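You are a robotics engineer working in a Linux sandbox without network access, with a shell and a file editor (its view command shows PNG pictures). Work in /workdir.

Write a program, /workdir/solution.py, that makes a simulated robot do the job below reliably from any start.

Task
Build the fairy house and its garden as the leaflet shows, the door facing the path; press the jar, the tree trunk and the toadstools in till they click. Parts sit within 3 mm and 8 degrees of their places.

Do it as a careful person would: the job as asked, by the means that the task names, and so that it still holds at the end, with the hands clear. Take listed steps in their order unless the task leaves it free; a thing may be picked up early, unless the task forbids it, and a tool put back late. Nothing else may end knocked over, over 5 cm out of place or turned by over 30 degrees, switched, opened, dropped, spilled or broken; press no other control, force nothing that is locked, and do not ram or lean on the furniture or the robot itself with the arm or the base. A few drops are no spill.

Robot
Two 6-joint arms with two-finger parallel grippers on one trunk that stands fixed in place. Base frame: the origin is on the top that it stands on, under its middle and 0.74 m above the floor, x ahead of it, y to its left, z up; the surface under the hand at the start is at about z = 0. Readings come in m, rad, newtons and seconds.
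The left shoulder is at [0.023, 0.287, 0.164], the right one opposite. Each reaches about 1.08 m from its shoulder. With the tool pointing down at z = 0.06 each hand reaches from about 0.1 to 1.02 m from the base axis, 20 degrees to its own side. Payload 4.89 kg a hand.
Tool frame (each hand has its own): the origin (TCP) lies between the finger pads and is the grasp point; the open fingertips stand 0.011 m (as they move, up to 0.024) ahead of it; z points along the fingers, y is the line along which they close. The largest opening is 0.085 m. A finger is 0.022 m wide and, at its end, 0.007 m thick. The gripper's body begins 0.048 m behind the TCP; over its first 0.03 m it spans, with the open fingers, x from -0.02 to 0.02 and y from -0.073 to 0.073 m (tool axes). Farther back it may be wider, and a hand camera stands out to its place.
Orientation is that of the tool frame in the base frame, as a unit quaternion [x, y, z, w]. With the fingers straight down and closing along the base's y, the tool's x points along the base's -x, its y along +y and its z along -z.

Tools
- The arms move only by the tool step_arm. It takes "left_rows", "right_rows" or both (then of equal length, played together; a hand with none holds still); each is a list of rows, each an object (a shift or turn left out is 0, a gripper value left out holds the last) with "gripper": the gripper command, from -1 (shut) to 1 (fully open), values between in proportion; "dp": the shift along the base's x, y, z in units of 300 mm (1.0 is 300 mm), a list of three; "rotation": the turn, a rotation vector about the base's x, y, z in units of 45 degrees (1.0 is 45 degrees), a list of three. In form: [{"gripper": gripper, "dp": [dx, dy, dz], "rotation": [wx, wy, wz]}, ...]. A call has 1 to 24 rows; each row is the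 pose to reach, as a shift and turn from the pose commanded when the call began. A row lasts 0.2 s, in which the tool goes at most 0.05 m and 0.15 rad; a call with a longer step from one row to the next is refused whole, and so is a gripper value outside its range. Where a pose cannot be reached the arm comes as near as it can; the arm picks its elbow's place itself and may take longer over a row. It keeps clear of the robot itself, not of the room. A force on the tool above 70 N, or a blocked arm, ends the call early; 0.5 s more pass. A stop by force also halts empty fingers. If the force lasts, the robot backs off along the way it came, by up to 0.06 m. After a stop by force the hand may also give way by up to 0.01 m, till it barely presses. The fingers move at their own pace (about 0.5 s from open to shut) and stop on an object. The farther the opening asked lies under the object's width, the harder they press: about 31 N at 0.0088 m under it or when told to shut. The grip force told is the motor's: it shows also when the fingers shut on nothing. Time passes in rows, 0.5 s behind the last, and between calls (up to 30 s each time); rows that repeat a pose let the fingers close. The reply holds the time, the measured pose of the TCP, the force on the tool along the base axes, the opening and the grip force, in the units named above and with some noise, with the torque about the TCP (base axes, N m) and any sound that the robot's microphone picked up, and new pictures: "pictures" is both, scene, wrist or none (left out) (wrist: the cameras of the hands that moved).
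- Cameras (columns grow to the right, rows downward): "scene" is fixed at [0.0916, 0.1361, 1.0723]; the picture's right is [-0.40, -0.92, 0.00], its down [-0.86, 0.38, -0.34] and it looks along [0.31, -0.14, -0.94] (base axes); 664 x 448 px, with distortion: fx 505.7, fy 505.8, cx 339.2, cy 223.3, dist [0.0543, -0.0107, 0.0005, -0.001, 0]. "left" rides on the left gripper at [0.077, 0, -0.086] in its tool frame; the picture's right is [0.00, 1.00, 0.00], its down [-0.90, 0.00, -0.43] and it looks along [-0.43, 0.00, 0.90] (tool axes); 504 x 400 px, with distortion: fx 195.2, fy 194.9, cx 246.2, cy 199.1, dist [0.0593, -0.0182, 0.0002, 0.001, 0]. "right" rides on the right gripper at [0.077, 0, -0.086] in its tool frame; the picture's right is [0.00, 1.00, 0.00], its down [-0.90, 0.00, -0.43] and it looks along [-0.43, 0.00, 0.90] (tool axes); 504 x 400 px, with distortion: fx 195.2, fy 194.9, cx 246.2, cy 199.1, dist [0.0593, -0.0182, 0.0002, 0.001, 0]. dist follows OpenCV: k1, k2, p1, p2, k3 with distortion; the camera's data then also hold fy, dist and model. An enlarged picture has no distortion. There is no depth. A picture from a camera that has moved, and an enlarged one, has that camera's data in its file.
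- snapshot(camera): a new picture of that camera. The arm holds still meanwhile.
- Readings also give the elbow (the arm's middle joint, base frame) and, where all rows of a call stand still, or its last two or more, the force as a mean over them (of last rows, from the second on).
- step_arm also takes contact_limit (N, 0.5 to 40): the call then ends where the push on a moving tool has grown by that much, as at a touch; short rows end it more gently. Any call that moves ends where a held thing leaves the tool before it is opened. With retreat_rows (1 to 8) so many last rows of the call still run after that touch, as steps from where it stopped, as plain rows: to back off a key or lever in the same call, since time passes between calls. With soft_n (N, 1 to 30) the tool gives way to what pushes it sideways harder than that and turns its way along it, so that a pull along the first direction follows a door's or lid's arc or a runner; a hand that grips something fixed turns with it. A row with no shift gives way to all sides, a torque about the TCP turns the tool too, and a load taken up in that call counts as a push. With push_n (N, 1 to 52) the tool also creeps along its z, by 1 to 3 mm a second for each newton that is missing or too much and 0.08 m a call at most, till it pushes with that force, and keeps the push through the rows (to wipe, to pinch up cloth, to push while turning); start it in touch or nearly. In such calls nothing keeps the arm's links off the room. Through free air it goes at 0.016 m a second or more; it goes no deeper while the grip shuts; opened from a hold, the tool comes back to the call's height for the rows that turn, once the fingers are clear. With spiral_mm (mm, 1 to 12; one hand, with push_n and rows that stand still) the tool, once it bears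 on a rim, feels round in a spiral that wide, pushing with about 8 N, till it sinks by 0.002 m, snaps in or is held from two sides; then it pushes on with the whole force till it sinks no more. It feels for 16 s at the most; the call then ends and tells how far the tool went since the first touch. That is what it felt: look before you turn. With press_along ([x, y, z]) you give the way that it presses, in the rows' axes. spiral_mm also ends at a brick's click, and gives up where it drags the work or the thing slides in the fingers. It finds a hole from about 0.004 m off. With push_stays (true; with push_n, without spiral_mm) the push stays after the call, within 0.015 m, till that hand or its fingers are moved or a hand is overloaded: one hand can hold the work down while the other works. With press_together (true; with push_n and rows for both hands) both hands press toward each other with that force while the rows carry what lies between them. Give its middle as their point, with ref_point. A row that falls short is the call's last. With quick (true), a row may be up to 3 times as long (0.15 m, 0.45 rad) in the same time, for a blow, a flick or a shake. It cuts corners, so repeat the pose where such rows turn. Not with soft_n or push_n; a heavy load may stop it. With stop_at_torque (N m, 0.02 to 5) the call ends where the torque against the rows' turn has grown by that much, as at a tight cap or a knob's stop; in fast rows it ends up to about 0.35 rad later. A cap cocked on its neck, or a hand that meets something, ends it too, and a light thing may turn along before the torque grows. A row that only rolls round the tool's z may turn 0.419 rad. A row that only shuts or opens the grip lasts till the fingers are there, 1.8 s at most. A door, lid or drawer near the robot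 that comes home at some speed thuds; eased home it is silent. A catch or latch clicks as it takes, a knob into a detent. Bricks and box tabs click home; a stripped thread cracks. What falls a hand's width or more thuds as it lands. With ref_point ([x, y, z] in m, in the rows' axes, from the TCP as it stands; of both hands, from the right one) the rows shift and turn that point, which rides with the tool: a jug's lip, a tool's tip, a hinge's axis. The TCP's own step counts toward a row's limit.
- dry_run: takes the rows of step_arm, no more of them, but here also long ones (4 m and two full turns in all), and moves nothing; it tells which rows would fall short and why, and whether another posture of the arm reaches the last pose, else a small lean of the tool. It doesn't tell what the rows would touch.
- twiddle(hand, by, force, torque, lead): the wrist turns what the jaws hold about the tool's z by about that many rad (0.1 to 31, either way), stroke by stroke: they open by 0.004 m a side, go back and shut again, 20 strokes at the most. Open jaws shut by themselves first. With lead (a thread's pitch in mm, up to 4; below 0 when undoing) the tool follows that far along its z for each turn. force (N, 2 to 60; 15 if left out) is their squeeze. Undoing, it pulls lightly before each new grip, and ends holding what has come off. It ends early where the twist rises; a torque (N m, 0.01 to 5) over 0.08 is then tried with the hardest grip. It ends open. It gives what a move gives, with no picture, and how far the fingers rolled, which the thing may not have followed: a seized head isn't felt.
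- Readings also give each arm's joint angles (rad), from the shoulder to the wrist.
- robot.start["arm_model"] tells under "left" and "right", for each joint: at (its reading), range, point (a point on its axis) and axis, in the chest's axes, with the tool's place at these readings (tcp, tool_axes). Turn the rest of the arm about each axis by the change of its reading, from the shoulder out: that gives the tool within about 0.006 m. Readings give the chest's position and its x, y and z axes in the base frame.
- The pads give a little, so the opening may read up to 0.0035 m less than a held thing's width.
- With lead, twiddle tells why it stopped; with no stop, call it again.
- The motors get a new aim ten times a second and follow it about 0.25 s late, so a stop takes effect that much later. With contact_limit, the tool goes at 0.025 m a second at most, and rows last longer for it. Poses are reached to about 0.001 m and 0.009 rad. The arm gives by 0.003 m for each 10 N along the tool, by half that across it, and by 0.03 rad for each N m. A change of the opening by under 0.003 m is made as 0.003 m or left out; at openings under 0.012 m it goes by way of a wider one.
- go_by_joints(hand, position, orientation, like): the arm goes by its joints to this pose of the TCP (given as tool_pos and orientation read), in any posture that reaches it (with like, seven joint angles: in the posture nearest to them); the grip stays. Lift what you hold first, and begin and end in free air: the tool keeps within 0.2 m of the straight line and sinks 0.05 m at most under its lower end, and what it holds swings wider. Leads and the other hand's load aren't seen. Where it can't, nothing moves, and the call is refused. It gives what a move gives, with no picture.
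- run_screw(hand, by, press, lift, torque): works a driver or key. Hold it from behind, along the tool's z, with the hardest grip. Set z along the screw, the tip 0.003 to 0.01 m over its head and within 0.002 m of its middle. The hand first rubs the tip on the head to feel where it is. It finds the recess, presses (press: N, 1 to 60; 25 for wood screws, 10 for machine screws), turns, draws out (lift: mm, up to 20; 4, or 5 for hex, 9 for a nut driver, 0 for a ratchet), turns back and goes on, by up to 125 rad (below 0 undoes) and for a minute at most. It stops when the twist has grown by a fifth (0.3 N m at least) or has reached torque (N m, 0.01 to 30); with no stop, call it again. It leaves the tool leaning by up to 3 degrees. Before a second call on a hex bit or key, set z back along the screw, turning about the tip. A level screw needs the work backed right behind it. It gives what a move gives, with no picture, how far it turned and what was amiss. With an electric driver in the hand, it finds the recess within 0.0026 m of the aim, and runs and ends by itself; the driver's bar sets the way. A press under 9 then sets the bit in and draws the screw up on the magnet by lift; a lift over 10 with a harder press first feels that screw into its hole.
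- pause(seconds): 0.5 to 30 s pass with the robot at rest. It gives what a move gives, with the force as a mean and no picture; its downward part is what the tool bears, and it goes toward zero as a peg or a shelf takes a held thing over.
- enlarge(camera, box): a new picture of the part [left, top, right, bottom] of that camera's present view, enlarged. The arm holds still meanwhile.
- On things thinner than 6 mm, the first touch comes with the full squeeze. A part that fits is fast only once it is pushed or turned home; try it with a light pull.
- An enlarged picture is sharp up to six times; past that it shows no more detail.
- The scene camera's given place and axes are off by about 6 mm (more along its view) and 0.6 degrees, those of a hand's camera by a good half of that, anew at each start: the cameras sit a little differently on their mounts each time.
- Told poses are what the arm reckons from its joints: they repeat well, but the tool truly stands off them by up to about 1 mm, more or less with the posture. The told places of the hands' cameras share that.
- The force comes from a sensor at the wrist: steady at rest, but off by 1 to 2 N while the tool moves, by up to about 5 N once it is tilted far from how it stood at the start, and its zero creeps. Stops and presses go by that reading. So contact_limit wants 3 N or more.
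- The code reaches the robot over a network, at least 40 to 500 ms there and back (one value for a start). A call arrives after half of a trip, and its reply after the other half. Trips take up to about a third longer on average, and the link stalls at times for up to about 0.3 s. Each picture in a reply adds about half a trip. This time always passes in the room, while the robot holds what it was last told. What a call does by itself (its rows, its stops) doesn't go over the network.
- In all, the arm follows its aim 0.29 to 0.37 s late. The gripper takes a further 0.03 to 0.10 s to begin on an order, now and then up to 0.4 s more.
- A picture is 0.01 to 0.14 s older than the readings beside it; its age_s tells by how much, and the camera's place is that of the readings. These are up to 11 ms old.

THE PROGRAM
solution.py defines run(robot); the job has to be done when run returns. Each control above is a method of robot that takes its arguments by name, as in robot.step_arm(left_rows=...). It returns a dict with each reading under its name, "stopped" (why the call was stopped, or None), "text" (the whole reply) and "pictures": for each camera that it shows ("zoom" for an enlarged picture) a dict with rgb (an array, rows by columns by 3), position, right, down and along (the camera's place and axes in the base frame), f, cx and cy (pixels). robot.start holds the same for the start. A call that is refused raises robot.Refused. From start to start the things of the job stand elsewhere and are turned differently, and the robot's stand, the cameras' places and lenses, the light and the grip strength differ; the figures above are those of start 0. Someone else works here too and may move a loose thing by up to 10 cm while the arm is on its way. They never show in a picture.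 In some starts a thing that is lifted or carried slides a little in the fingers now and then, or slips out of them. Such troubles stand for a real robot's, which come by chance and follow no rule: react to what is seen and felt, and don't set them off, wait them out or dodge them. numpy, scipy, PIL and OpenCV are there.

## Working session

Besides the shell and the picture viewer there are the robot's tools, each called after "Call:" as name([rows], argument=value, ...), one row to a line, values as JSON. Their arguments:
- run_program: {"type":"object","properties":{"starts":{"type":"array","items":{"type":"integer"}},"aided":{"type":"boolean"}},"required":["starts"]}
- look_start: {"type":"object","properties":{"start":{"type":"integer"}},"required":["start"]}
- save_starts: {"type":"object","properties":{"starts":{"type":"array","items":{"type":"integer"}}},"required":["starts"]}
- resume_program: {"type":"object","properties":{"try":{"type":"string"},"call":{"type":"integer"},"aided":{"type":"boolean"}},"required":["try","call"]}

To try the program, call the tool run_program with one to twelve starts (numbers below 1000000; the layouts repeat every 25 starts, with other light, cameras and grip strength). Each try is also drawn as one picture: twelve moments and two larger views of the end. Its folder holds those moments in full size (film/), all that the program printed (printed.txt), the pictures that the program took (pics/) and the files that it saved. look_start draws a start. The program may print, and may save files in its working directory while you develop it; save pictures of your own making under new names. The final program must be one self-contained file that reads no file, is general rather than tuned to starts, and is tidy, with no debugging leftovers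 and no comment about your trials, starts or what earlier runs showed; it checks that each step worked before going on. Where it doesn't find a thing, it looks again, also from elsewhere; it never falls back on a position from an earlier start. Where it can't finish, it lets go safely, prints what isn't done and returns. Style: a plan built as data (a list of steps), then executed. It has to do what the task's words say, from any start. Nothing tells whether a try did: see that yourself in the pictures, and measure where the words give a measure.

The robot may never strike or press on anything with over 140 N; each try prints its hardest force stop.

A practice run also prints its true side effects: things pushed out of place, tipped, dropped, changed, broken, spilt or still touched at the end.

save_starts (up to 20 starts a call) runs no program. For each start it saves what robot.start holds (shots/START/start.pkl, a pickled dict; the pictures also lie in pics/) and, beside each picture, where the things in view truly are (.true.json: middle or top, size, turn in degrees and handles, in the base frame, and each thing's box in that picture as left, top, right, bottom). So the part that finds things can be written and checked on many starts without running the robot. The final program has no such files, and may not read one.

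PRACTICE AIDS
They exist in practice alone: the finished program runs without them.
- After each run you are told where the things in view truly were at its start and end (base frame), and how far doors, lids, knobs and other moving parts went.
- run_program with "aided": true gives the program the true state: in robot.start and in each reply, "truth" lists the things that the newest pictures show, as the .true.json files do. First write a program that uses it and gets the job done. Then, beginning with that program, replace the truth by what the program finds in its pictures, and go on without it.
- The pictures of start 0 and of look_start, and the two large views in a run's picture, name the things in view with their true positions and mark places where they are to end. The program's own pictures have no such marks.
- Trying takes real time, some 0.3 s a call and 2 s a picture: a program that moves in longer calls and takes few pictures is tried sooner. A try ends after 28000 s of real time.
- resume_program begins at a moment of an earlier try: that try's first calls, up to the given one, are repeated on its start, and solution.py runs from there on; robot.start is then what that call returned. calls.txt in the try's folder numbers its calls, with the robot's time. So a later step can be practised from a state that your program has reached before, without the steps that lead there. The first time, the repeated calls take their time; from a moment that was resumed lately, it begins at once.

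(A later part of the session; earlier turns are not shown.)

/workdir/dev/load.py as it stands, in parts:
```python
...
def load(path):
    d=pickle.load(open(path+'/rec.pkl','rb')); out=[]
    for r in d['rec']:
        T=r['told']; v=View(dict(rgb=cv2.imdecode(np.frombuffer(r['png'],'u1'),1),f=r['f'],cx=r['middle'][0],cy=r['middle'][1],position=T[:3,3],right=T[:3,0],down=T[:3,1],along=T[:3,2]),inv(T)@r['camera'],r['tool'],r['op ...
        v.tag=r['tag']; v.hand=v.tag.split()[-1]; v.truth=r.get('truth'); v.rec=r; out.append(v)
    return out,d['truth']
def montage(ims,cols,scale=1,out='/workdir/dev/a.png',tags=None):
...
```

```bash
cd /workdir && cat src/45_colour.py src/50_view.py src/55_fit.py src/60_search.py
```

```text
# ---------------------------------------------------------------- colours

# Mean and spread of redness, blueness and brightness, as `tints` measures them.
COLOURS = {
    "table": ((-0.03, 0.02, 0.0), (0.07, 0.07, 0.4)),
    "white": ((0.02, 0.0, 0.5), (0.07, 0.07, 0.3)),
    "cream": ((0.07, -0.12, 0.3), (0.07, 0.08, 0.3)),
    "wood": ((0.3, -0.33, 0.0), (0.08, 0.1, 0.35)),
    "clay": ((0.6, -0.35, 0.0), (0.12, 0.12, 0.35)),
    "bark": ((0.25, -0.1, -0.8), (0.12, 0.12, 0.3)),
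    "dark": ((0.0, 0.0, -1.2), (0.2, 0.2, 0.4)),
    "lawn": ((-0.4, -0.6, 0.0), (0.12, 0.15, 0.35)),
    "leaf": ((-0.6, -0.6, -0.3), (0.2, 0.2, 0.35)),
    "red": ((1.1, 0.0, -0.2), (0.3, 0.15, 0.4)),
    "yellow": ((0.15, -0.9, 0.3), (0.1, 0.25, 0.35)),
    "blue": ((-0.7, 0.3, 0.0), (0.3, 0.12, 0.4)),
    "pink": ((0.6, 0.25, 0.2), (0.15, 0.1, 0.35)),
}
COLOUR_INDEX = {name: index for index, name in enumerate(COLOURS)}
COLOUR_INDEX.update(grey=0, paper=1, peg=3)
OPPONENT = np.array([[0.33, 1.0, -0.5], [0.34, -1.0, -0.5], [0.33, 0.0, 1.0]], np.float32)


def tints(rgb):
    red, green, blue = np.moveaxis(np.log(rgb + np.float32(8)), -1, 0)
    return np.stack([red - green, blue - green, (red + green + blue) / 3], axis=-1)


# ---------------------------------------------------------------- taking pictures

PICTURE = np.array([504, 400])
LEANS = [direction(azimuth, lean) for lean in (14, 27, 45) for azimuth in range(0, 360, 30)] + [UP]
LOOKS = np.array([tool_facing(yaw, pitch) for yaw in range(-180, 180, 20) for pitch in (-30, -15, 0, 15, 30, 45)])


class View:
    """An undistorted picture from a hand's camera, with the pose of the camera and of the hand."""

    def __init__(self, picture, mount, tool, opening):
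        self.rgb = np.asarray(picture["rgb"], np.uint8)
        self.focal, self.middle = picture["f"], np.array([picture["cx"], picture["cy"]])
        self.told = shift(*picture["position"])
        self.told[:3, :3] = np.c_[picture["right"], picture["down"], picture["along"]]
        self.camera = self.told @ mount
        self.tool, self.opening = tool, opening
        self.smooth = cv2.GaussianBlur(self.rgb.astype(np.float32), (0, 0), 0.9)
        self.size = np.array(self.rgb.shape[1::-1])
        self.spread = np.degrees(np.arctan(norm(self.size) / 2 / self.focal))
        self.neutral = np.array([0, 0, np.median(tints(self.smooth[::8, ::8])[..., 2])], np.float32)

    @property
    def eye(self):
        return self.camera[:3, 3]

    def project(self, points):
        local = (points - self.eye) @ self.camera[:3, :3]
        return local[..., :2] / np.maximum(local[..., 2:], 0.01) * self.focal + self.middle

    def ray(self, pixels):
        return np.insert((pixels - self.middle) / self.focal, 2, 1.0, axis=-1) @ self.camera[:3, :3].T

    def likeness(self, rgb, seen=None):
        """For each pixel, the chance that it shows each of the colours."""
        means, spreads = np.array(list(COLOURS.values()), np.float32).swapaxes(0, 1)
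        off = (((tints(rgb) - self.neutral)[..., None, :] - means) / spreads) ** 2
        odds = (1 + off.sum(axis=-1) / 6) ** -4.5 / spreads.prod(axis=1)
        return odds / odds.sum(axis=-1, keepdims=True)


class Eyes:
    def __init__(self, robot, arms):
        self.robot, self.arms, self.room = robot, arms, arms.room
        self.mounts = {hand: np.eye(4) for hand in PARKED}

    def shoot(self, hand, target, radius):
        """An enlarged picture of the ball round a target, from where the hand is."""
        lens, tool = self.robot.start["pictures"][hand], self.arms.tool(hand)
        local = moved(inv(tool @ CAMERA), target)[0]
        half = np.clip(lens["f"] * radius / local[2], PICTURE[1] / 12, PICTURE[1] / 2) * PICTURE / PICTURE[1]
        middle = np.clip(local[:2] / local[2] * lens["f"] + (lens["cx"], lens["cy"]), half, PICTURE - half)
        box = [int(round(edge)) for edge in (*(middle - half), *(middle + half))]
        picture = self.robot.enlarge(camera=hand, box=box)["pictures"]["zoom"]
        return View(picture, self.mounts[hand], tool, self.arms.opening(hand))

    def viewpoint(self, hand, target, radius, distance, taken=(), side=None, thing=None):
        """A free tool pose for seeing a target: from a new side or the given one, and with little travel."""
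        sides = np.array(LEANS)
        cost = np.abs(angle(sides, UP) - 27) / 15 if side is None else angle(sides, side) / 8
        for view in taken:
            cost = cost + np.maximum(0, 48 - angle(sides, view.eye - target)) / 6
        sight = target + sides[:, None] * np.arange(0.012, 0.25, 0.004)[:, None]
        cost = cost + 3 * sum(~self.room.relief(thing).below(sight, margin, 0) for margin in (0, 0.01))
        tools, costs = [], []
        for (way, way_cost), farther in product(zip(sides, cost), (0, 0.03, 0.06, 0.1)):
            cameras = shift(*(target + way * (distance + farther))) @ LOOKS @ shift(*-CAMERA[:3, 3])
            local = -way @ (cameras @ CAMERA)[:, :3, :3]
            spread = np.degrees(np.arctan(radius / (distance + farther)))
            across, down = np.degrees(np.arctan2(local[:, :2], local[:, 2:])).T
            framed = (down + min(spread, 22) < 6) & (down > -32) & (np.abs(across) < max(40 - spread, 14))
            tools.append(cameras[framed])
            costs.append((way_cost + 20 * farther + np.abs(across) / 40 + np.abs(down + 14) / 40)[framed])
        tools, costs = np.concatenate(tools), np.concatenate(costs)
        travel = joints_for(hand, tools) - joints_for(hand, self.arms.tool(hand))
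        costs = costs + np.nan_to_num(norm(travel, axis=1), nan=99) + angle(tools[:, :3, 2], -UP) / 40
        for batch in np.array_split(np.argsort(costs), len(costs) // 50 + 1):
            free = batch[self.room.aloft(hand, tools[batch], WIDEST)]
            if len(free):
                return tools[free[0]], costs[free[0]]
        return None, np.inf

    def look(self, hand, target, radius, distance=0.22, **wishes):
        """Goes to a viewpoint and takes a picture; the other hand takes over if this one cannot get there."""
        tool, cost = self.viewpoint(hand, target, radius, distance, **wishes)
        if cost > 9:
            other_tool, other_cost = self.viewpoint(OTHER[hand], target, radius, distance, **wishes)
            if other_cost + 4 < cost:
                hand, tool = OTHER[hand], other_tool
        if tool is None:
            raise Setback("no camera can be brought to see the place")
        self.arms.go(hand, tool)
        return self.shoot(hand, target, radius)


# ---------------------------------------------------------------- fitting shapes to pictures

Stroke = namedtuple("Stroke", "depth piece points own")
FREELY = np.array([0.01, 0.01, 0.01, 0.3, 0.3, 0.3])
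FLATLY = np.array([0.01, 0.01, 1e-6, 1e-6, 1e-6, 0.1])


def strokes(view, pieces, pose, own, others=()):
    """The pieces to be painted, without those sunk into other things and without prints that face away."""
    found, depth = [], None
    for piece in pieces:
        middle = moved(pose, piece.middle)[0]
        if piece.faces is None:
            sunk = any(host.faces is None and host.size > piece.size and host.contains(local)
                       for other in others if norm(other.centre - middle) < other.radius
                       for local in moved(inv(other.pose), middle) for host in other.pieces)
            depth = None if sunk else 9.0 if piece.size > 0.15 else norm(middle - view.eye)
        if depth is not None and (piece.faces is None or unit(view.eye - middle) @ pose[:3, :3] @ piece.faces > 0.3):
            found.append(Stroke(depth, piece, moved(pose, piece.points), own))
    return found


def surroundings(view, others):
    """The strokes for the hand and for the other things in a view."""
    near = [other for other in others
            if angle(other.centre - view.eye, view.ray(view.size / 2)) < view.spread + 70 * other.radius / norm(other.centre - view.eye)]
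    return (strokes(view, gripper(round(view.opening, 3)).pieces, view.tool, False)
            + [stroke for other in near for stroke in strokes(view, other.pieces, other.pose, False, set(near) - {other})])


def paint(layers, project, size):
    """Paints strokes from far to near; gives the image of their numbers (-1 for none) and their outlines."""
    layers = sorted(layers, key=lambda stroke: -stroke.depth)
    image, hulls = np.full(size[::-1], -1, np.int16), []
    for number, stroke in enumerate(layers):
        pixels = np.clip(project(stroke.points), -2e4, 2e4)
        hulls.append(cv2.convexHull(pixels.astype(np.float32), returnPoints=False)[:, 0])
        cv2.fillConvexPoly(image, np.rint(pixels[hulls[-1]] * 16).astype(np.int32), number, shift=4)
    return layers, image, hulls


def outline(layers, image, hulls, project, spacing):
    """Points on the visible outlines of a thing's own strokes, their outward normals and their colours."""
    colours = np.array([stroke.piece.colour for stroke in layers] + ["none"])
    size = np.array(image.shape[::-1])
    points, normals, inks = [np.zeros((0, 3))], [np.zeros((0, 2))], [colours[:0]]
    for number, (stroke, hull) in enumerate(zip(layers, hulls)):
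        if not stroke.own or len(hull) < 3 or stroke.piece.colour == "glass":
            continue
        corners = stroke.points[np.r_[hull, hull[0]]]
        sides = np.diff(project(corners), axis=0)
        run = np.r_[0, np.cumsum(norm(sides, axis=1))]
        along = np.interp(np.linspace(0, run[-1], int(min(run[-1] / spacing + 4, 400)), endpoint=False), run, np.arange(len(run)))
        index = along.astype(int)
        spots = corners[index] + (along - index)[:, None] * (corners[index + 1] - corners[index])
        outward, pixels = unit(sides[index] @ [[0, -1], [1, 0]]), project(spots)
        inner, outer = (image[tuple(np.clip(np.rint(pixels + reach * outward), 0, size - 1).astype(int).T[::-1])]
                        for reach in (-1.2, 2))
        seen = (((pixels > 2) & (pixels < size - 3)).all(axis=1) & (inner == number) & (outer < number)
                & (colours[outer] != stroke.piece.colour))
        points.append(spots[seen])
        normals.append(outward[seen])
        inks.append(colours[inner[seen]])
    return np.vstack(points), np.vstack(normals), np.concatenate(inks)


def find_edges(view, pixels, normals, inks, reach):
    """How far along its normal the picture's edge lies from each outline pixel, and how clear that edge is."""
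    steps = np.linspace(-1, 1, 2 * int(min(reach + 3, 24)) + 1) * (reach + 3)
    track = (pixels[:, None] + steps[:, None] * normals[:, None]).astype(np.float32)
    profile = cv2.remap(view.smooth, track, None, cv2.INTER_LINEAR, borderMode=cv2.BORDER_REPLICATE)
    slope = norm(np.gradient(profile @ OPPONENT, axis=1), axis=-1) / (profile.mean(axis=(1, 2))[:, None] + 25)
    own = np.take_along_axis(view.likeness(profile), np.array([COLOUR_INDEX[ink] for ink in inks])[:, None, None], -1)[..., 0]
    wide = np.pad(own, ((0, 0), (3, 3)), mode="edge")
    worth = slope * (0.25 + np.maximum(wide[:, :-6] - wide[:, 6:], -0.2)) * np.exp(-0.5 * (steps / reach * 1.3) ** 2)
    worth[:, 1:-1] *= (slope[:, 1:-1] >= slope[:, :-2]) & (slope[:, 1:-1] >= slope[:, 2:])
    best, rows = worth[:, 1:-1].argmax(axis=1) + 1, np.arange(len(pixels))
    before, peak, after = (slope[rows, best + k] for k in (-1, 0, 1))
    fraction = np.clip(0.5 * (before - after) / np.minimum(before - 2 * peak + after, -1e-9), -0.5, 0.5)
    return steps[best] + fraction * (steps[1] - steps[0]), np.clip(worth[rows, best] / 0.02, 0, 1)


def refine(thing, pose, views, others, leeway=FREELY, frame=None, reaches=(4, 3, 2, 1.2, 0.8, 0.8), mount_leeway=1e-6):
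    """Moves a thing's outline onto the edges in the views.

    `leeway` is how far it may be expected to shift along and turn about the axes of `frame`;
    `mount_leeway` is the same for the camera on its mount.  Gives the pose and the mount's change.
    """
    frame = shift(*moved(pose, thing.middle)[0]) if frame is None else frame
    stiffness = np.r_[leeway, np.broadcast_to(mount_leeway, 6)] ** -2.0
    change, start, cameras = np.zeros(12), pose, [view.camera for view in views]
    settings = [surroundings(view, others) for view in views]
    for reach in reaches:
        rows, misses, weights, scales = [], [], [], []
        for view, setting in zip(views, settings):
            painted = paint(setting + strokes(view, thing.pieces, pose, True, others), view.project, view.size)
            points, normals, inks = outline(*painted, view.project, 4)
            if len(points) == 0:
                continue
            local = moved(inv(view.camera), points)
            density = view.focal / local[:, 2]
            miss, clear = find_edges(view, view.project(points), normals, inks, max(reach * MM * density.mean(), 2.0))
            pull = np.c_[normals, -np.sum(normals * local[:, :2], axis=1) / local[:, 2]]
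            framed = pull @ view.camera[:3, :3].T @ frame[:3, :3]
            rows.append(np.c_[framed, np.cross(moved(inv(frame), points), framed), -pull, -np.cross(local, pull)])
            misses.append(miss / density)
            weights.append(clear)
            scales.append(np.maximum(0.3 * reach * MM, 0.6 / density))
        if not rows:
            break
        rows, misses, weights, scales = map(np.concatenate, (rows, misses, weights, scales))
        step = np.zeros(12)
        for _ in range(6):
            trust = weights / (1 + ((misses - rows @ step) / scales) ** 2) / (3 * scales) ** 2
            step = np.linalg.solve(rows.T * trust @ rows + np.diag(stiffness), rows.T * trust @ misses - stiffness * change)
        change += step
        pose = frame @ twist(change[:6]) @ inv(frame) @ start
        for view, camera in zip(views, cameras):
            view.camera = camera @ twist(change[6:])
    return pose, twist(change[6:])


# ---------------------------------------------------------------- searching pictures for a thing

Match = namedtuple("Match", "score pose")
SUPPORTS = ("slab", "left board", "right board", "leaflet")
PEG_LENGTH = 0.011

# The tilts in which a thing may be found, each with the turns about its own axis that look different.
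ROUND = (0,)
ATTITUDES = {
    "slab": {0: range(0, 360, 6)},
    "left board": {0: range(0, 180, 6)},
    "right board": {0: range(0, 180, 6)},
    "leaflet": {0: range(-120, -59, 5)},
    "candle": dict.fromkeys((0, 25, 90, 135), ROUND),
    "jar": dict.fromkeys((0, 72, 90, 108, 180), ROUND),
    "yellow toadstool": dict.fromkeys((0, 25, 50, 73, 95, 115, 138, 160, 180), ROUND),
    "red toadstool": dict.fromkeys((0, 25, 50, 73, 95, 115, 138, 160, 180), ROUND),
    "trunk": dict.fromkeys((0, 70, 90, 110), ROUND),
    "crown": dict.fromkeys((0, 30, 60, 90), ROUND),
    "bird": {0: range(0, 360, 30), 60: (-90, 90), 88: (-120, -60, 0, 60, 120), 112: (-120, -60, 0, 60, 120), 145: (-90, 90)},
    "roof": dict.fromkeys((0, 15, 120, 150, 180), ROUND),
    "pot": dict.fromkeys((0, 30, 60, 88, 120, 180), ROUND),
    "fence": {0: range(0, 180, 12), 65: (0,), 90: (0, 90), 115: (0,), 180: range(0, 180, 15)},
    "arch": {0: range(0, 180, 12), 72: (0,), 90: (0, 90), 108: (0,)},
}


@lru_cache(maxsize=None)
def attitudes(kind):
    found = []
    for tilt, rolls in ATTITUDES[kind].items():
        count = max(1, round((30 if kind in ("fence", "arch", "trunk") else 18) * np.sin(np.radians(tilt))))
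        found += [turn("z", 360 * k / count) @ turn("x", tilt) @ turn("z", roll) for k in range(count) for roll in rolls]
    return found


def edge_field(channels):
    """The way and the strength of an image's edges, as the two parts of the doubled angle."""
    across, down = (cv2.Sobel(channels, cv2.CV_32F, *order, scale=1 / 8).reshape(*channels.shape[:2], -1)
                    for order in ((1, 0), (0, 1)))
    return np.dstack([np.sum(across ** 2 - down ** 2, -1), np.sum(2 * across * down, -1)]), np.sum(across ** 2 + down ** 2, -1)


class Chart:
    """A view redrawn on a level grid round a point, as evidence of each colour and of edges."""

    def __init__(self, view, centre, cell, half, others):
        self.view, self.centre, self.cell = view, centre, cell
        steps = np.arange(-half, half + 1) * cell
        grid = centre + np.stack([*np.meshgrid(steps, steps), np.zeros((len(steps),) * 2)], -1)
        pixels = view.project(grid).astype(np.float32)
        blur = max(0.6, 0.4 * cell * view.focal / norm(centre - view.eye))
        rgb = cv2.remap(cv2.GaussianBlur(view.rgb.astype(np.float32), (0, 0), blur), pixels, None, cv2.INTER_LINEAR,
                        borderMode=cv2.BORDER_REPLICATE)
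        layers, numbers, _ = paint(surroundings(view, others), view.project, view.size)
        known = np.array([stroke.piece.colour for stroke in layers] + ["none"])
        known = known[cv2.remap(numbers, pixels, None, cv2.INTER_NEAREST, borderValue=-1)]
        self.seen = ((pixels > 1) & (pixels < view.size - 2)).all(axis=-1) & (known != "hand")
        self.colours = view.likeness(rgb, self.seen)
        for name, index in COLOUR_INDEX.items():
            if name not in ("wood", "peg", "lawn", "paper"):
                self.colours[..., index] *= cv2.dilate((known == name).astype(np.uint8), None) == 0
        self.colours[~self.seen] = self.colours[self.seen].mean(axis=0) if self.seen.any() else 0
        ways, power = edge_field(np.log(rgb + 15) @ OPPONENT)
        inside = cv2.erode(self.seen.astype(np.uint8), None)
        self.edges = cv2.GaussianBlur(ways * (inside / (power + 0.045 ** 2))[..., None], (0, 0), 0.6)

    def response(self, layers, half):
        """How well the strokes fit (about 1 at best), for each level shift that the chart has room for."""
        def flatten(points):
            rays = points - self.view.eye
            hits = self.view.eye + rays * (self.centre[2] - self.view.eye[2]) / np.minimum(rays[:, 2:], -0.02)
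            return (hits - self.centre)[:, :2] / self.cell + half

        layers, numbers, _ = paint(layers, flatten, (2 * half + 1,) * 2)
        inks = np.array([COLOUR_INDEX.get(stroke.piece.colour, -1) if stroke.own else -2 for stroke in layers] + [-1])[numbers]
        present = np.unique(inks[inks >= 0])
        total = np.zeros(np.subtract(self.seen.shape, 2 * half), np.float32)
        if len(present) == 0:
            return total
        masks = (inks[..., None] == present).astype(np.float32)
        shares = masks.sum(axis=(0, 1)) ** 0.7
        for ink, mask, share in zip(present, np.moveaxis(masks, -1, 0).copy(), shares / shares.sum()):
            band = cv2.dilate(mask, None, iterations=3) - mask
            kernel = mask / mask.sum() - band / max(band.sum(), 1)
            total += 0.6 * share * cv2.matchTemplate(self.colours[..., ink], kernel, cv2.TM_CCORR)
        ways, power = edge_field(masks)
        return total + 0.6 * cv2.matchTemplate(self.edges, ways / max(power.sum(), 1), cv2.TM_CCORR)


def grain(thing):
    """The cell size for charting a thing, and how many cells its image may reach from its middle."""
    cell = float(np.clip(thing.radius / 22, 0.0009, 0.006))
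    return cell, int(min(1.5 * thing.radius + 0.008, thing.radius + 0.03) / cell) + 3


def agreement(thing, pose, views, others):
    """How well the views bear out that a thing has this pose."""
    centre, (cell, half) = moved(pose, thing.middle)[0], grain(thing)
    scores, weights = [], []
    for view in views:
        chart = Chart(view, centre, cell, half, others)
        layers = surroundings(view, others) + strokes(view, thing.pieces, pose, True, others)
        scores.append(chart.response(layers, half)[0, 0])
        weights.append(chart.seen[half // 2:-half // 2, half // 2:-half // 2].mean())
    return float(np.sum(scores) / max(np.sum(weights), 0.7))


def scan(thing, views, others, place, span, ground, count=3):
    """The best few rough poses of a thing that rests within `span` of a place."""
    cell, half = grain(thing)
    reach = int(span / cell)
    steps = np.arange(-reach, reach + 1) * cell
    offsets = np.stack([*np.meshgrid(steps, steps), np.zeros((len(steps),) * 2)], -1)
    floor = ground.at(place + offsets).round(3)
    levels = {0.0: cv2.dilate((floor == 0).astype(np.uint8), None, iterations=int(0.008 / cell)) > 0}
    levels.update({float(level): floor == level for level in np.float32([0.018, 0.022, 0.032])})
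    levels = {level: allowed for level, allowed in levels.items() if allowed.any()}
    if not levels:
        return []
    centre = np.r_[place[:2], np.mean(list(levels)) + min(thing.middle[2], 0.03) * (thing.kind != "leaflet")]
    charts = [Chart(view, centre, cell, half + reach, others) for view in views]
    cover = sum(cv2.blur(chart.seen.astype(np.float32), (half, half))[half:-half, half:-half] for chart in charts)
    bodies = [piece for piece in thing.pieces if piece.colour != "peg" or piece.middle[2] > PEG_LENGTH]
    matches = []
    for attitude, (level, allowed) in product(attitudes(thing.kind), levels.items()):
        middle, lowest = moved(attitude, thing.middle)[0], moved(attitude, thing.points)[:, 2].min()
        in_hole = level > 0 and attitude[2, 2] > 0.99 and len(bodies) < len(thing.pieces)
        pose = shift(*(centre - middle)[:2], level - lowest - PEG_LENGTH * in_hole) @ attitude
        scores = sum(chart.response(strokes(chart.view, bodies if in_hole else thing.pieces, pose, True), half)
                     for chart in charts) / np.maximum(cover, 0.7)
        best = np.unravel_index(np.where(allowed, scores, -1).argmax(), scores.shape)
        matches.append(Match(scores[best], shift(*offsets[best]) @ pose))
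    return sorted(matches, key=lambda match: -match.score)[:count]


def pinpoint(thing, views, others, place, span, ground, count=3):
    """The best fitted pose of a thing near a place, and its score."""
    leeway = FLATLY if thing.kind in SUPPORTS else FREELY if len(views) > 1 else FREELY * (1, 1, 0.1, 1, 1, 1)
    reaches = (10, 8, 5, 3, 2, 1.2) if thing.kind in SUPPORTS else (3, 2.5, 1.8, 1.2, 0.8, 0.8)
    poses = [refine(thing, match.pose, views, others, leeway, reaches=reaches)[0]
             for match in scan(thing, views, others, place, span, ground, count)]
    return max((Match(agreement(thing, pose, views, others), pose) for pose in poses),
               key=lambda match: match.score, default=Match(0.0, None))
```

```bash
cd /workdir && cat dev/load.py dev/rec.py dev/e7.py dev/s4.py dev/s5.py dev/fake.py dev/f1.py
```

```text
import pickle,glob,sys,cv2,numpy as np
sys.path.insert(0,'/workdir'); sys.path.insert(0,'/workdir/dev')
from solution import *
def load(path):
    d=pickle.load(open(path+'/rec.pkl','rb')); out=[]
    for r in d['rec']:
        T=r['told']; v=View(dict(rgb=cv2.imdecode(np.frombuffer(r['png'],'u1'),1),f=r['f'],cx=r['middle'][0],cy=r['middle'][1],position=T[:3,3],right=T[:3,0],down=T[:3,1],along=T[:3,2]),inv(T)@r['camera'],r['tool'],r['opening'])
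        v.tag=r['tag']; v.hand=v.tag.split()[-1]; v.truth=r.get('truth'); v.rec=r; out.append(v)
    return out,d['truth']
def montage(ims,cols,scale=1,out='/workdir/dev/a.png',tags=None):
    o=[]
    for i,im in enumerate(ims):
        im=np.ascontiguousarray(im[:,:,::-1])
        if scale!=1: im=cv2.resize(im,None,fx=scale,fy=scale,interpolation=cv2.INTER_AREA if scale<1 else cv2.INTER_CUBIC)
        if tags: cv2.putText(im,tags[i],(2,11),0,0.4,(0,255,255),1)
        o.append(im)
    H=max(i.shape[0] for i in o); W=max(i.shape[1] for i in o)
    o=[cv2.copyMakeBorder(i,0,H-i.shape[0],0,W-i.shape[1],0) for i in o]
    while len(o)%cols: o.append(np.zeros_like(o[0]))
    cv2.imwrite(out,np.vstack([np.hstack(o[i:i+cols]) for i in range(0,len(o),cols)]))
STARTS=[0,1,2,3,6,7,8,9,10,13,16,21]
def draw(v,thing,pose,others=(),col=(0,255,255),im=None,k=1):
    im=(v.rgb.copy() if k==1 else cv2.resize(v.rgb,None,fx=k,fy=k,interpolation=cv2.INTER_CUBIC)) if im is None else im
    P=paint(surroundings(v,others)+strokes(v,thing.pieces,pose,True,others),v.project,v.size)
    pts,n,inks=outline(*P,v.project,4)
    for p in (v.project(pts)+0.5)*k-0.5: cv2.circle(im,tuple(np.rint(p*16).astype(int)),10,col,-1,cv2.LINE_AA,4)
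    return im
CAL=np.array([0.003]*3+[0.006]*3)
def calibrate(V,truth):
    things=truth_things(truth); slab=[t for t in things if t.kind=='slab'][0]; out={}
    for h in('left','right'):
        vs=[v for v in V if v.hand==h and v.tag.startswith('cal')]
        p,m=refine(slab,slab.pose,vs,[],FLATLY,reaches=(7,6,4,3,2,1.2,0.8,0.8),mount_leeway=CAL)
        for v in V:
            if v.hand==h: v.camera=v.told@m
        out[h]=p,m
    return things,slab,out
def vec(T): return np.r_[T[:3,3]*1000,np.degrees(cv2.Rodrigues(T[:3,:3])[0][:,0])]
def fitted(starts=None):
    for s,sup,out,m in pickle.load(open('/workdir/dev/fits.pkl','rb')):
        if starts is not None and s not in starts: continue
        V,truth=load(f'/workdir/runs/011_start{s}')
        for v in V: v.camera=v.told@m[v.hand]
        parts=[]
        for i,sc,k,p,tp,dt in out:
            if p is None: continue
            th=Thing(k,k,p); th.views=[v for v in V if v.tag.startswith('close') and v.tag.split()[-2]==str(i)]; th.true=tp; parts.append(th)
        yield s,V,[Thing(k,k,p) for k,p in sup],parts
# ---- dev only: recording
import pickle, time
REC=[]
def record(view,tag,robot_truth=None):
    REC.append(dict(tag=tag,png=cv2.imencode('.png',view.rgb)[1].tobytes(),f=view.focal,middle=view.middle,told=view.told,camera=view.camera,tool=view.tool,opening=view.opening,truth=robot_truth))
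KINDS={'garden slab':'slab','small electric candle':'candle','spotted roof':'roof','chimney pot':'pot','tree crown':'crown','little bird':'bird','picket fence':'fence','garden arch':'arch','cottage jar':'jar','tree trunk':'trunk','toadstool':'red toadstool'}
def truth_things(truth):
    out=[]
    for t in truth:
        if t['name'] in KINDS:
            th=Thing(KINDS[t['name']],KINDS[t['name']]); R=turn('z',float(t['yaw']))@turn('x',float(t['tilt'])); th.pose=shift(*t['centre'])@R@shift(*-th.middle); out.append(th)
    return out
def run(robot):
    things=truth_things(robot.start['truth'])
    off=np.round(([t for t in things if t.kind=='arch'][0].centre[0]-0.45)/0.05)*0.05
    slab=[t for t in things if t.kind=='slab'][0]
    room=Room(things+[Thing('leaflet','leaflet',shift(0.51+off,slab.centre[1],0)@turn('z',-90))])
    arms=Arms(robot,room); eyes=Eyes(robot,arms)
    def look(tag,hand,*a,**k):
        try:
            v=eyes.look(hand,*a,**k); record(v,tag+' '+arms.active); return v
        except Setback as e: print('SETBACK',tag,e)
    try:
        arms.clear_the_table()
        c=slab.centre
        for hand,sg in (('left',1),('right',-1)):
            if hand=='left':
                look('centre',hand,np.array([0.42,0.06,0]),0.26,0.40,side=direction(180,14))
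            for yaw,side in ((-70,direction(90,14)),(0,direction(180,14)),(70,direction(270,14)),(0,direction(0,14))):
                R=tool_facing(yaw+sg*25,0); 
                for dist in (0.27,0.31):
                    T=shift(*(c+side*dist))@R@shift(*-CAMERA[:3,3])
                    if room.aloft(hand,T[None],WIDEST)[0]: break
                else: print('no cal',hand,yaw); continue
                try: arms.go(hand,T); record(eyes.shoot(hand,c,0.13),'cal '+hand)
                except Setback as e: print('SETBACK cal',e)
            mid=np.array([0.38+off,c[1]+sg*0.27,0])
            for az in (90,270): look('survey',hand,mid,0.22,0.38,side=direction(az,14))
            for t in things:
                if t.kind!='slab' and (t.kind in('fence','arch','red toadstool'))==(hand=='right'):
                    vs=[]
                    for i in range(2):
                        v=look(f'close {t.kind} {things.index(t)}',hand,t.centre,t.radius+0.022,taken=vs,thing=t)
                        if v: vs.append(v)
        arms.park()
    finally:
        pickle.dump(dict(rec=REC,truth=robot.start['truth']),open('rec.pkl','wb')); print(len(REC),'pictures, t',arms.reading['t'])
from shapefit import *
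import time
from multiprocessing import Pool
cv2.setNumThreads(1)
def one(s):
    V,things,slab,o,truth=dataset([s])[s]
    vs=[v for v in V if v.tag.split()[0] in('centre','cal','survey')]; flat=Relief([])
    slab.pose=o['left'][0]; c=slab.centre; sup=[slab]
    for k,pl,sp in(('left board',c+[-0.05,0.27,0],0.12),('right board',c+[-0.05,-0.27,0],0.12),('leaflet',c+[0.2,0,0],0.1)):
        th=Thing(k,k); m=pinpoint(th,vs,sup,pl,sp,flat,1); th.pose=m.pose; sup.append(th)
    ground=Relief(sup); out=[]
    for i,t in enumerate(things):
        vs=[v for v in V if v.tag.startswith(f'close {t.kind} {i} ')]
        if not vs: continue
        best=None; t0=time.time()
        for k in ([t.kind] if 'toad' not in t.kind else ['red toadstool','yellow toadstool']):
            th=Thing(k,k); m=pinpoint(th,vs,sup,t.centre+[0.004,-0.003,0],0.02,ground)
            if best is None or m.score>best[0]: best=(m.score,k,m.pose)
        out.append((i,*best,t.pose,time.time()-t0))
    return s,[(x.kind,x.pose) for x in sup],out,{h:o[h][1] for h in o}
if __name__=='__main__':
    R=Pool(2).map(one,STARTS); pickle.dump(R,open('fits.pkl','wb'))
from load import *
import collections
R=pickle.load(open('fits.pkl','rb')); by=collections.defaultdict(list)
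for s,sup,out,m in R:
    for i,sc,k,p,tp,dt in out:
        if p is None: print("none",s,k); continue
        th=Thing(k,k,p); P=moved(p,th.points); c=moved(tp,th.middle)[0]
        tilt=angle(p[:3,2],UP); tt=angle(tp[:3,2],UP)
        e=(th.centre-c)*1000; dy=(heading(p[:3,0])-heading(tp[:3,0])+90)%180-90 if k in('fence','arch') else ((heading(p[:3,0])-heading(tp[:3,0])+180)%360-180 if k=='bird' and tt<10 else 0)
        by[k].append((s,sc,e,tilt-tt,dy,dt))
for k,L in by.items():
    E=np.array([l[2] for l in L]); print(f'{k:16s} n={len(L)} score min {min(l[1] for l in L):.2f} med {np.median([l[1] for l in L]):.2f} err med',np.median(E,0).round(1),'mad',np.median(np.abs(E-np.median(E,0)),0).round(1),'tilt',np.median([abs(l[3]) for l in L]).round(1),'t',np.mean([l[5] for l in L]).round(1),'| bad:',[(l[0],round(l[1],2),l[2].round(1).tolist(),round(l[3]),round(l[4])) for l in L if np.abs(l[2]).max()>2.2 or abs(l[3])>5 or abs(l[4])>5][:7])
# kinematic stand-in for the robot: checks planning only
import pickle,json,glob,numpy as np
from scipy.spatial.transform import Rotation as Rot
def layout_truth(s):
    T={}
    for f in glob.glob(f'/workdir/shots/{s}/pics/*.true.json'):
        for t in json.load(open(f))['things']: T[(t['name'],tuple(t['centre']))]=t
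    return list(T.values())
class Fake:
    class Refused(Exception): pass
    def __init__(s,n):
        s.start=pickle.load(open(f'/workdir/shots/{n}/start.pkl','rb')); s.start['truth']=layout_truth(n); s.r=dict(s.start); s.calls=0
    def step_arm(s,**k):
        s.r=dict(s.r); s.calls+=1
        for h in('left','right'):
            rows=k.get(h+'_rows')
            if not rows: continue
            assert len(rows)<=24
            p=np.zeros(3);R=Rot.identity()
            for r in rows:
                p1=np.array(r.get('dp',[0,0,0]))*0.3;R1=Rot.from_rotvec(np.array(r.get('rotation',[0,0,0]))*np.pi/4)
                assert np.linalg.norm(p1-p)<0.0501 and (R1*R.inv()).magnitude()<0.1501,(np.linalg.norm(p1-p),(R1*R.inv()).magnitude())
                p,R=p1,R1
                if 'gripper' in r: s.r[h+'_width']=(r['gripper']+1)*0.0425
            s.r[h+'_tool_pos']=list(np.array(s.r[h+'_tool_pos'])+p); s.r[h+'_orientation']=list((R*Rot.from_quat(s.r[h+'_orientation'])).as_quat()); s.r['t']+=0.2*len(rows)+0.7
        return s.r
    def enlarge(s,camera,box):
        from solution import CAMERA,shift
        T=shift(*s.r[camera+'_tool_pos']); T[:3,:3]=Rot.from_quat(s.r[camera+'_orientation']).as_matrix(); C=T@CAMERA
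        return {'pictures':{'zoom':dict(rgb=np.zeros((400,504,3),'u1'),f=500,cx=252,cy=200,position=C[:3,3],right=C[:3,0],down=C[:3,1],along=C[:3,2])}}
import time,solution,fake,sys
for s in map(int,sys.argv[1:]):
    t=time.time(); r=fake.Fake(s); solution.REC.clear(); solution.run(r); print(s,r.calls,round(time.time()-t,1),[x['tag'] for x in solution.REC if x['tag'].startswith('close') and (x['tag'].endswith('right')!=any(k in x['tag'] for k in('fence','arch','toad')))])
```

View /workdir/start0/pics/000_scene.png

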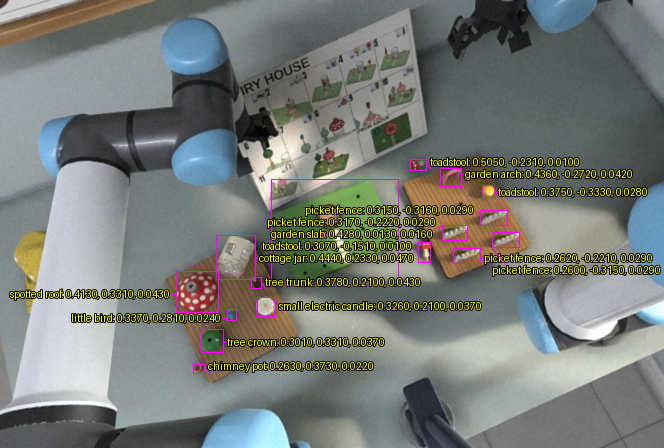

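```bash
cd /workdir/dev && cat > v1.py <<'EOF'
from load import *
ims=[];tags=[]
for s in (2,6,8):
    V,truth=load(f'/workdir/runs/011_start{s}')
    for v in V:
        if v.tag.split()[0] in ('centre','survey'): ims.append(v.rgb); tags.append(f'{s} {v.tag}')
    ims.append([v for v in V if v.tag.startswith('cal')][0].rgb); tags.append('cal')
montage(ims,4,0.9,tags=tags)
EOF
python3 v1.py
```

```text
(no output)
```

View /workdir/dev/a.png

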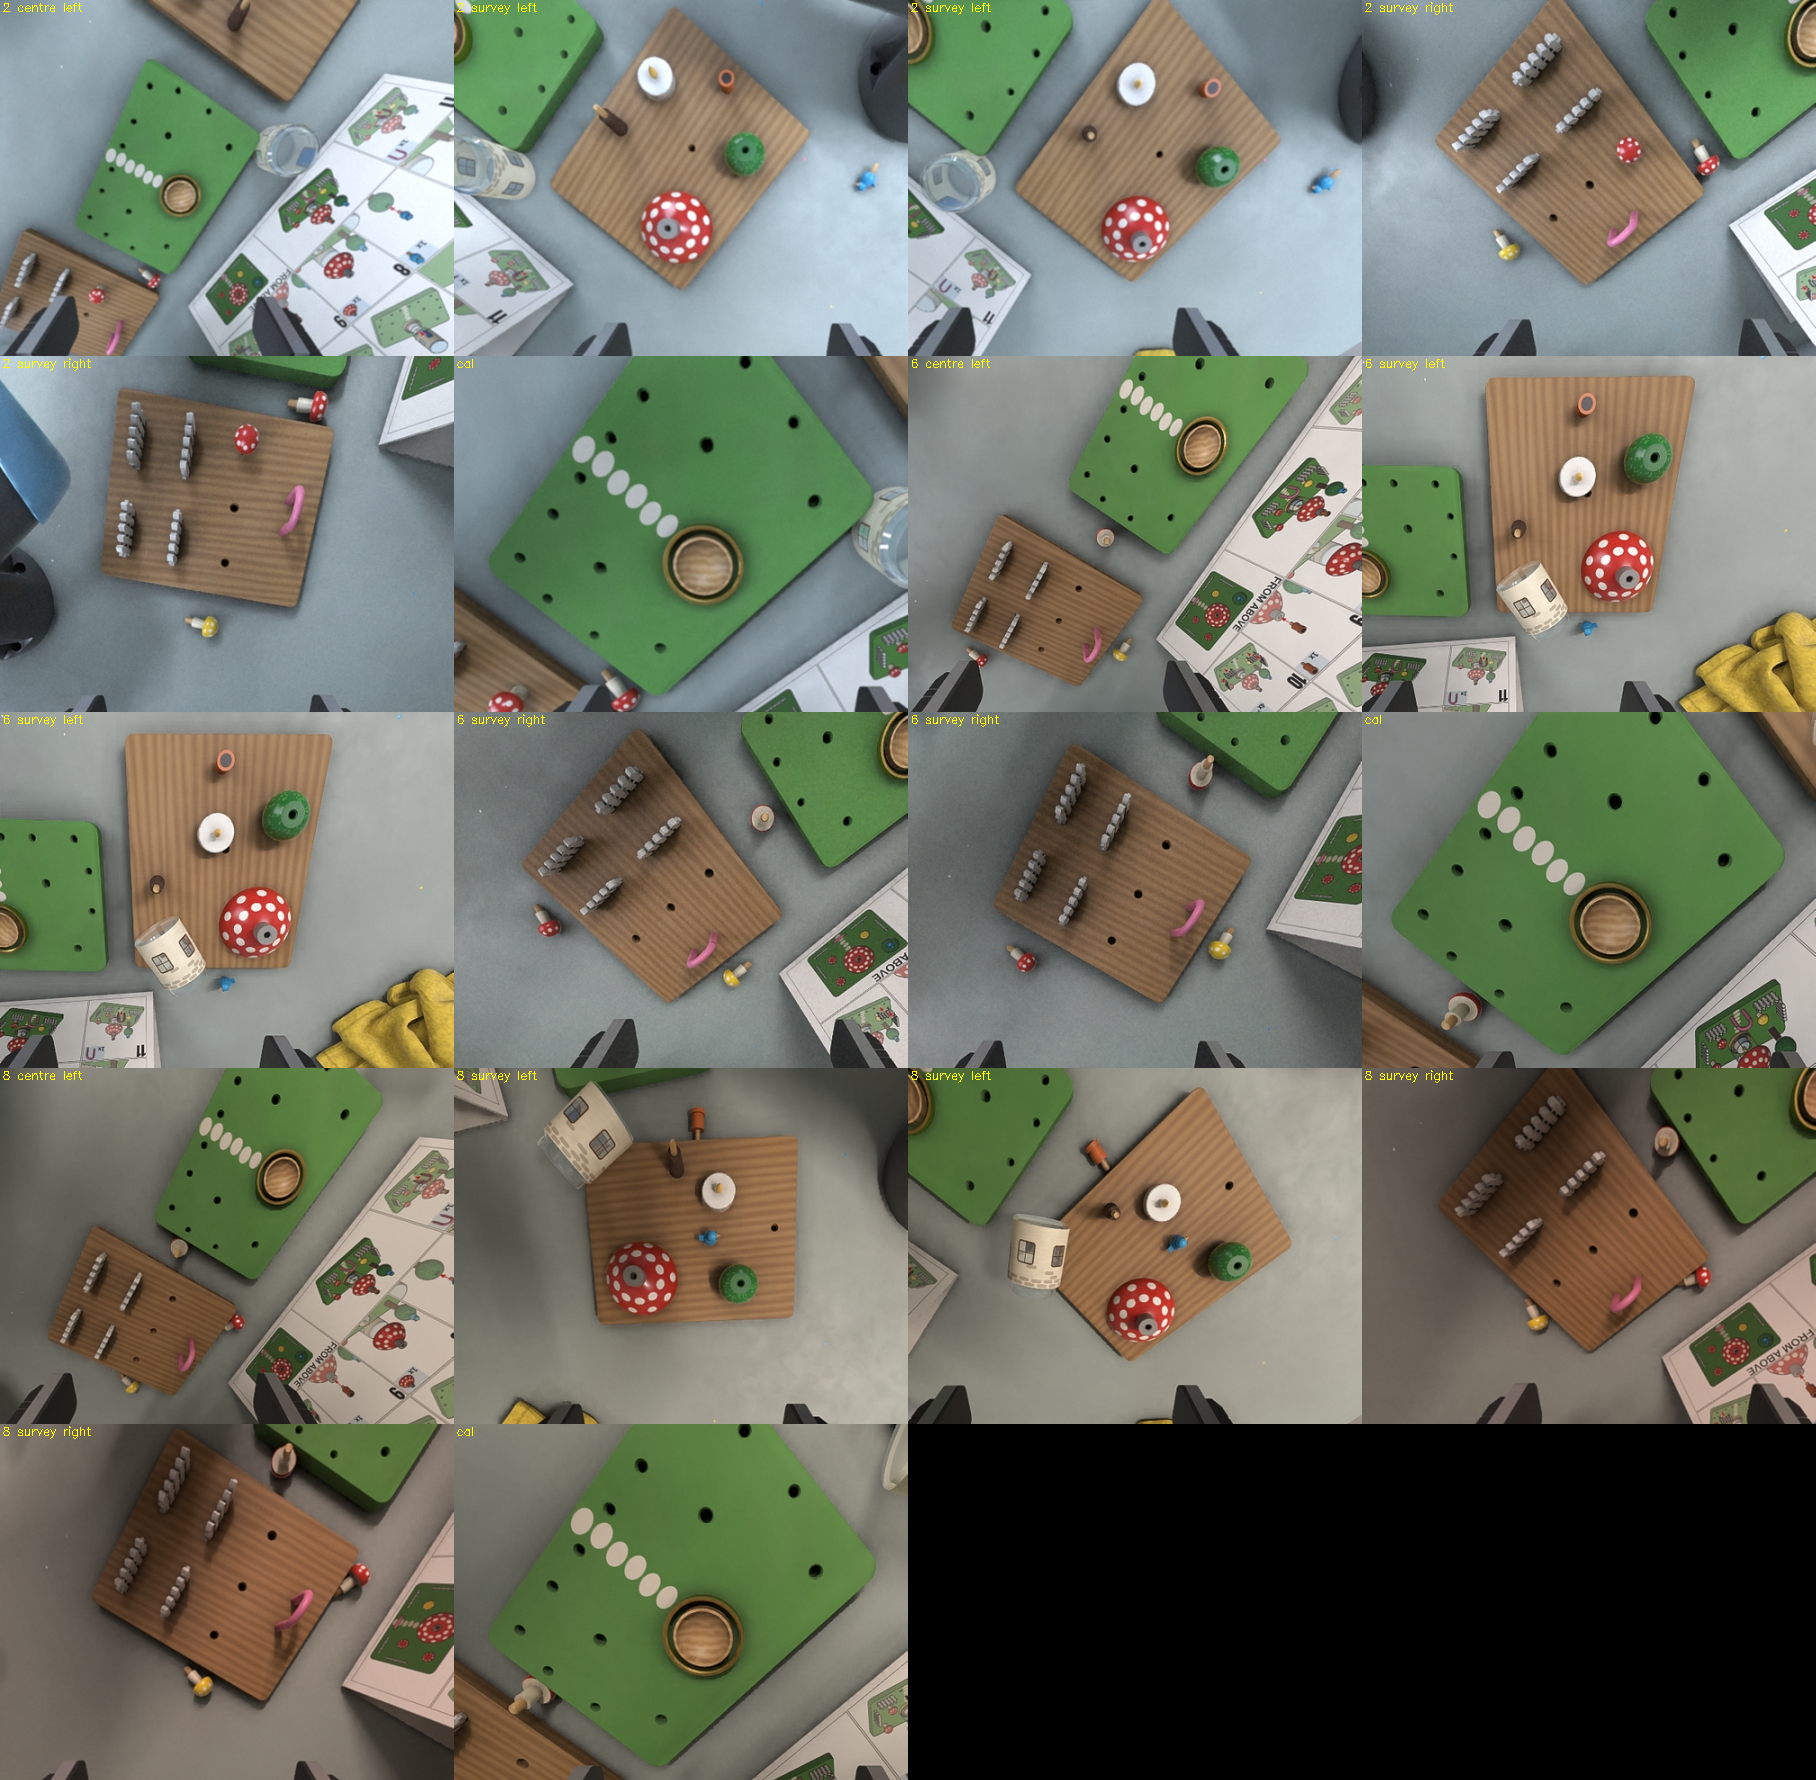

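```bash
cd /workdir/dev && cat s6.py; cat shapefit.py; python3 - <<'EOF'
import pickle
d=pickle.load(open('/workdir/shots/0/start.pkl','rb'))
print({k:(v if k!='rgb' else v.shape) for k,v in d['pictures']['scene'].items()})
import numpy as np
for s in range(25):
    p=pickle.load(open(f'/workdir/shots/{s}/start.pkl','rb'))['pictures']['scene']; print(s,np.round(p['position'],2),np.round(p['along'],2),round(p['f']),end=' | ')
EOF
```

```text
from load import *
ims=[];L=[]
for s,V,sup,parts in fitted():
    for th in parts:
        if th.kind=='jar' and s in(0,1,3,6,7,13,21):
            p=th.pose
            if s in(1,21): p=th.true
            A,H=np.meshgrid(np.radians(np.arange(-270,90,0.6)),np.arange(84,-6,-0.5)*MM); N=np.stack([np.cos(A),np.sin(A),0*A],-1); P=moved(p,(N*0.029+H[...,None]*UP).reshape(-1,3)).reshape(N.shape); N=N@p[:3,:3].T
            best=np.zeros(A.shape); im=np.zeros(N.shape,'u1')
            for v in th.views:
                c=np.sum(unit(v.eye-P)*N,-1); r=cv2.remap(v.rgb,v.project(P).astype('f4'),None,1); m=c>np.maximum(best,0.1); im[m]=r[m]; best=np.maximum(best,c)
            ims.append(im)
    if s in(0,2,9,10,16,3):
        for v in(V[0],[v for v in V if v.tag=='survey right'][0]): L.append(draw(v,sup[3],sup[3].pose))
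montage(ims,3,0.85); montage(L,4,0.7,'b.png')
from load import *
import solution
def edge_points(v,thing,pose,others,reach):
    layers,image,hulls=paint(surroundings(v,others)+strokes(v,thing.pieces,pose,True,others),v.project,v.size); out=[]
    for n,st in enumerate(layers):
        if not st.own: continue
        L=[s._replace(own=(i==n)) for i,s in enumerate(layers)]
        pts,nr,inks=outline(L,image,hulls,v.project,4)
        if len(pts)==0: continue
        dens=v.focal/moved(inv(v.camera),pts)[:,2].mean(); px=v.project(pts)
        miss,w=find_edges(v,px,nr,inks,max(2,reach*MM*dens))
        out.append((thing.pieces.index(st.piece),px+miss[:,None]*nr,w,dens))
    return out
def hulldist(px,P):
    H=P[cv2.convexHull(P.astype('f4'),returnPoints=False)[:,0]]; e=np.roll(H,-1,0)-H; ok=norm(e,axis=1)>1e-3; n=unit(e[ok]@[[0,-1],[1,0]])
    return (px@n.T-(H[ok]*n).sum(1)).max(1)
def fit(kind,make,p0,inst,leeway,iters=4,sig=1.5):
    """inst: list of [pose,views,others]; joint fit of params and per-instance pose"""
    names=list(p0); x=np.array([p0[k] for k in names],float); x0=x.copy(); n=len(x)
    for it in range(iters):
        reach=[1.6,1.2,0.8,0.6,0.6,0.6][it]
        base=make(**dict(zip(names,x))); SHAPES[kind]=base; th=Thing(kind,kind)
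        var=[make(**dict(zip(names,x+0.05*np.eye(n)[i]))) for i in range(n)]
        A=np.eye(n)/sig**2; b=(x0-x)/sig**2; res=[]
        for I in inst:
            lw=I[3] if len(I)>3 else leeway
            I[0],_=refine(th,I[0],I[1],I[2],lw,reaches=(3,2,1.2,.8) if it==0 else (1.2,0.8))
            J=[];r=[];W=[]; F=shift(*moved(I[0],th.middle)[0])
            for v in I[1]:
                for k,px,w,dens in edge_points(v,th,I[0],I[2],reach):
                    f=lambda pcs,T:hulldist(px,v.project(moved(T,pcs[k].points)))/dens*1000
                    d=f(base,I[0]); J.append(np.c_[np.array([(f(q,I[0])-d)/0.05 for q in var]).T,np.array([(f(base,F@twist(e*1e-4)@inv(F)@I[0])-d)/1e-4 for e in np.eye(6)]).T]); r.append(d); W.append(w/(1+(d/0.3)**2))
            if not J: continue
            J=np.vstack(J);r=np.concatenate(r);W=np.concatenate(W); res.append(np.abs(r))
            H=J.T*W@J; g=-J.T*W@r; H[n:,n:]+=np.diag(lw**-2.)
            K=H[:n,n:]@inv(H[n:,n:]); A+=H[:n,:n]-K@H[n:,:n]; b+=g[:n]-K@g[n:]
        x+=np.linalg.solve(A,b)
    SHAPES[kind]=make(**dict(zip(names,x)))
    print(kind,'med res %.3f'%np.median(np.concatenate(res)),' '.join(f'{k}={v:.2f}({s:.2f})' for k,v,s in zip(names,x,np.sqrt(np.diag(inv(A))))))
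    return dict(zip(names,x))
def dataset(starts=STARTS):
    D={}
    for s in starts:
        V,truth=load(f'/workdir/runs/011_start{s}'); things,slab,o=calibrate(V,truth); D[s]=(V,things,slab,o,truth)
    return D
def closeups(D,kind,cond=lambda t:t.pose[2,2]>0.99):
    out=[]
    for s,(V,things,slab,o,truth) in D.items():
        for i,t in enumerate(things):
            vs=[v for v in V if v.tag.startswith(f'close {kind} {i} ')]
            if vs and cond(t) and not(s==3 and kind=='candle'): out.append((s,t,vs))
    return out
{'position': array([0.0916, 0.1361, 1.0723]), 'right': array([-0.3994, -0.9168,  0.    ]), 'down': array([-0.8617,  0.3754, -0.3414]), 'along': array([ 0.313 , -0.1364, -0.9399]), 'f': 505.7, 'cx': 339.2, 'cy': 223.3, 'fy': 505.8, 'dist': array([ 0.0543, -0.0107,  0.0005, -0.001 ,  0.    ]), 'model': 'radial', 'age_s': 0.12, 'rgb': (448, 664, 3)}
0 [0.09 0.14 1.07] [ 0.31 -0.14 -0.94] 506 | 1 [ 0.02 -0.17  1.01] [ 0.18  0.34 -0.92] 410 | 2 [ 0.04 -0.13  1.08] [ 0.3   0.14 -0.94] 516 | 3 [ 0.09 -0.02  1.02] [ 0.24  0.15 -0.96] 356 | 4 [-0.05 -0.04  1.39] [ 0.31  0.05 -0.95] 597 | 5 [0.   0.   1.02] [ 0.34  0.09 -0.93] 513 | 6 [0.08 0.03 1.02] [ 0.22  0.09 -0.97] 488 | 7 [-0.09  1.15  0.81] [ 0.37 -0.75 -0.55] 597 | 8 [ 0.14 -0.01  1.06] [ 0.24  0.12 -0.96] 379 | 9 [ 0.07 -0.17  1.06] [ 0.22  0.07 -0.97] 457 | 10 [0.04 0.1  1.04] [ 0.3  -0.12 -0.95] 563 | 11 [0.21 0.82 0.71] [ 0.07 -0.74 -0.67] 516 | 12 [0.14 0.05 1.04] [ 0.16 -0.04 -0.99] 422 | 13 [ 0.13 -0.03  1.06] [ 0.23  0.08 -0.97] 440 | 14 [-0.08  0.07  1.06] [ 0.34  0.   -0.94] 597 | 15 [-0.    0.02  1.05] [ 0.25 -0.02 -0.97] 595 | 16 [ 0.02 -0.12  1.07] [ 0.3   0.14 -0.94] 597 | 17 [0.01 0.27 1.02] [ 0.24 -0.3  -0.92] 475 | 18 [ 0.07 -0.01  1.08] [ 0.24 -0.01 -0.97] 597 | 19 [0.06 0.06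 1.04] [ 0.22  0.06 -0.97] 500 | 20 [ 0.06 -0.14  1.  ] [ 0.27  0.28 -0.92] 425 | 21 [-0.06  0.69  0.69] [ 0.44 -0.59 -0.68] 597 | 22 [ 0.06 -0.13  0.98] [ 0.34  0.27 -0.9 ] 490 | 23 [ 0.13 -0.08  1.07] [ 0.17  0.07 -0.98] 459 | 24 [ 0.04 -0.14  1.03] [ 0.25  0.08 -0.97] 436 | 
```

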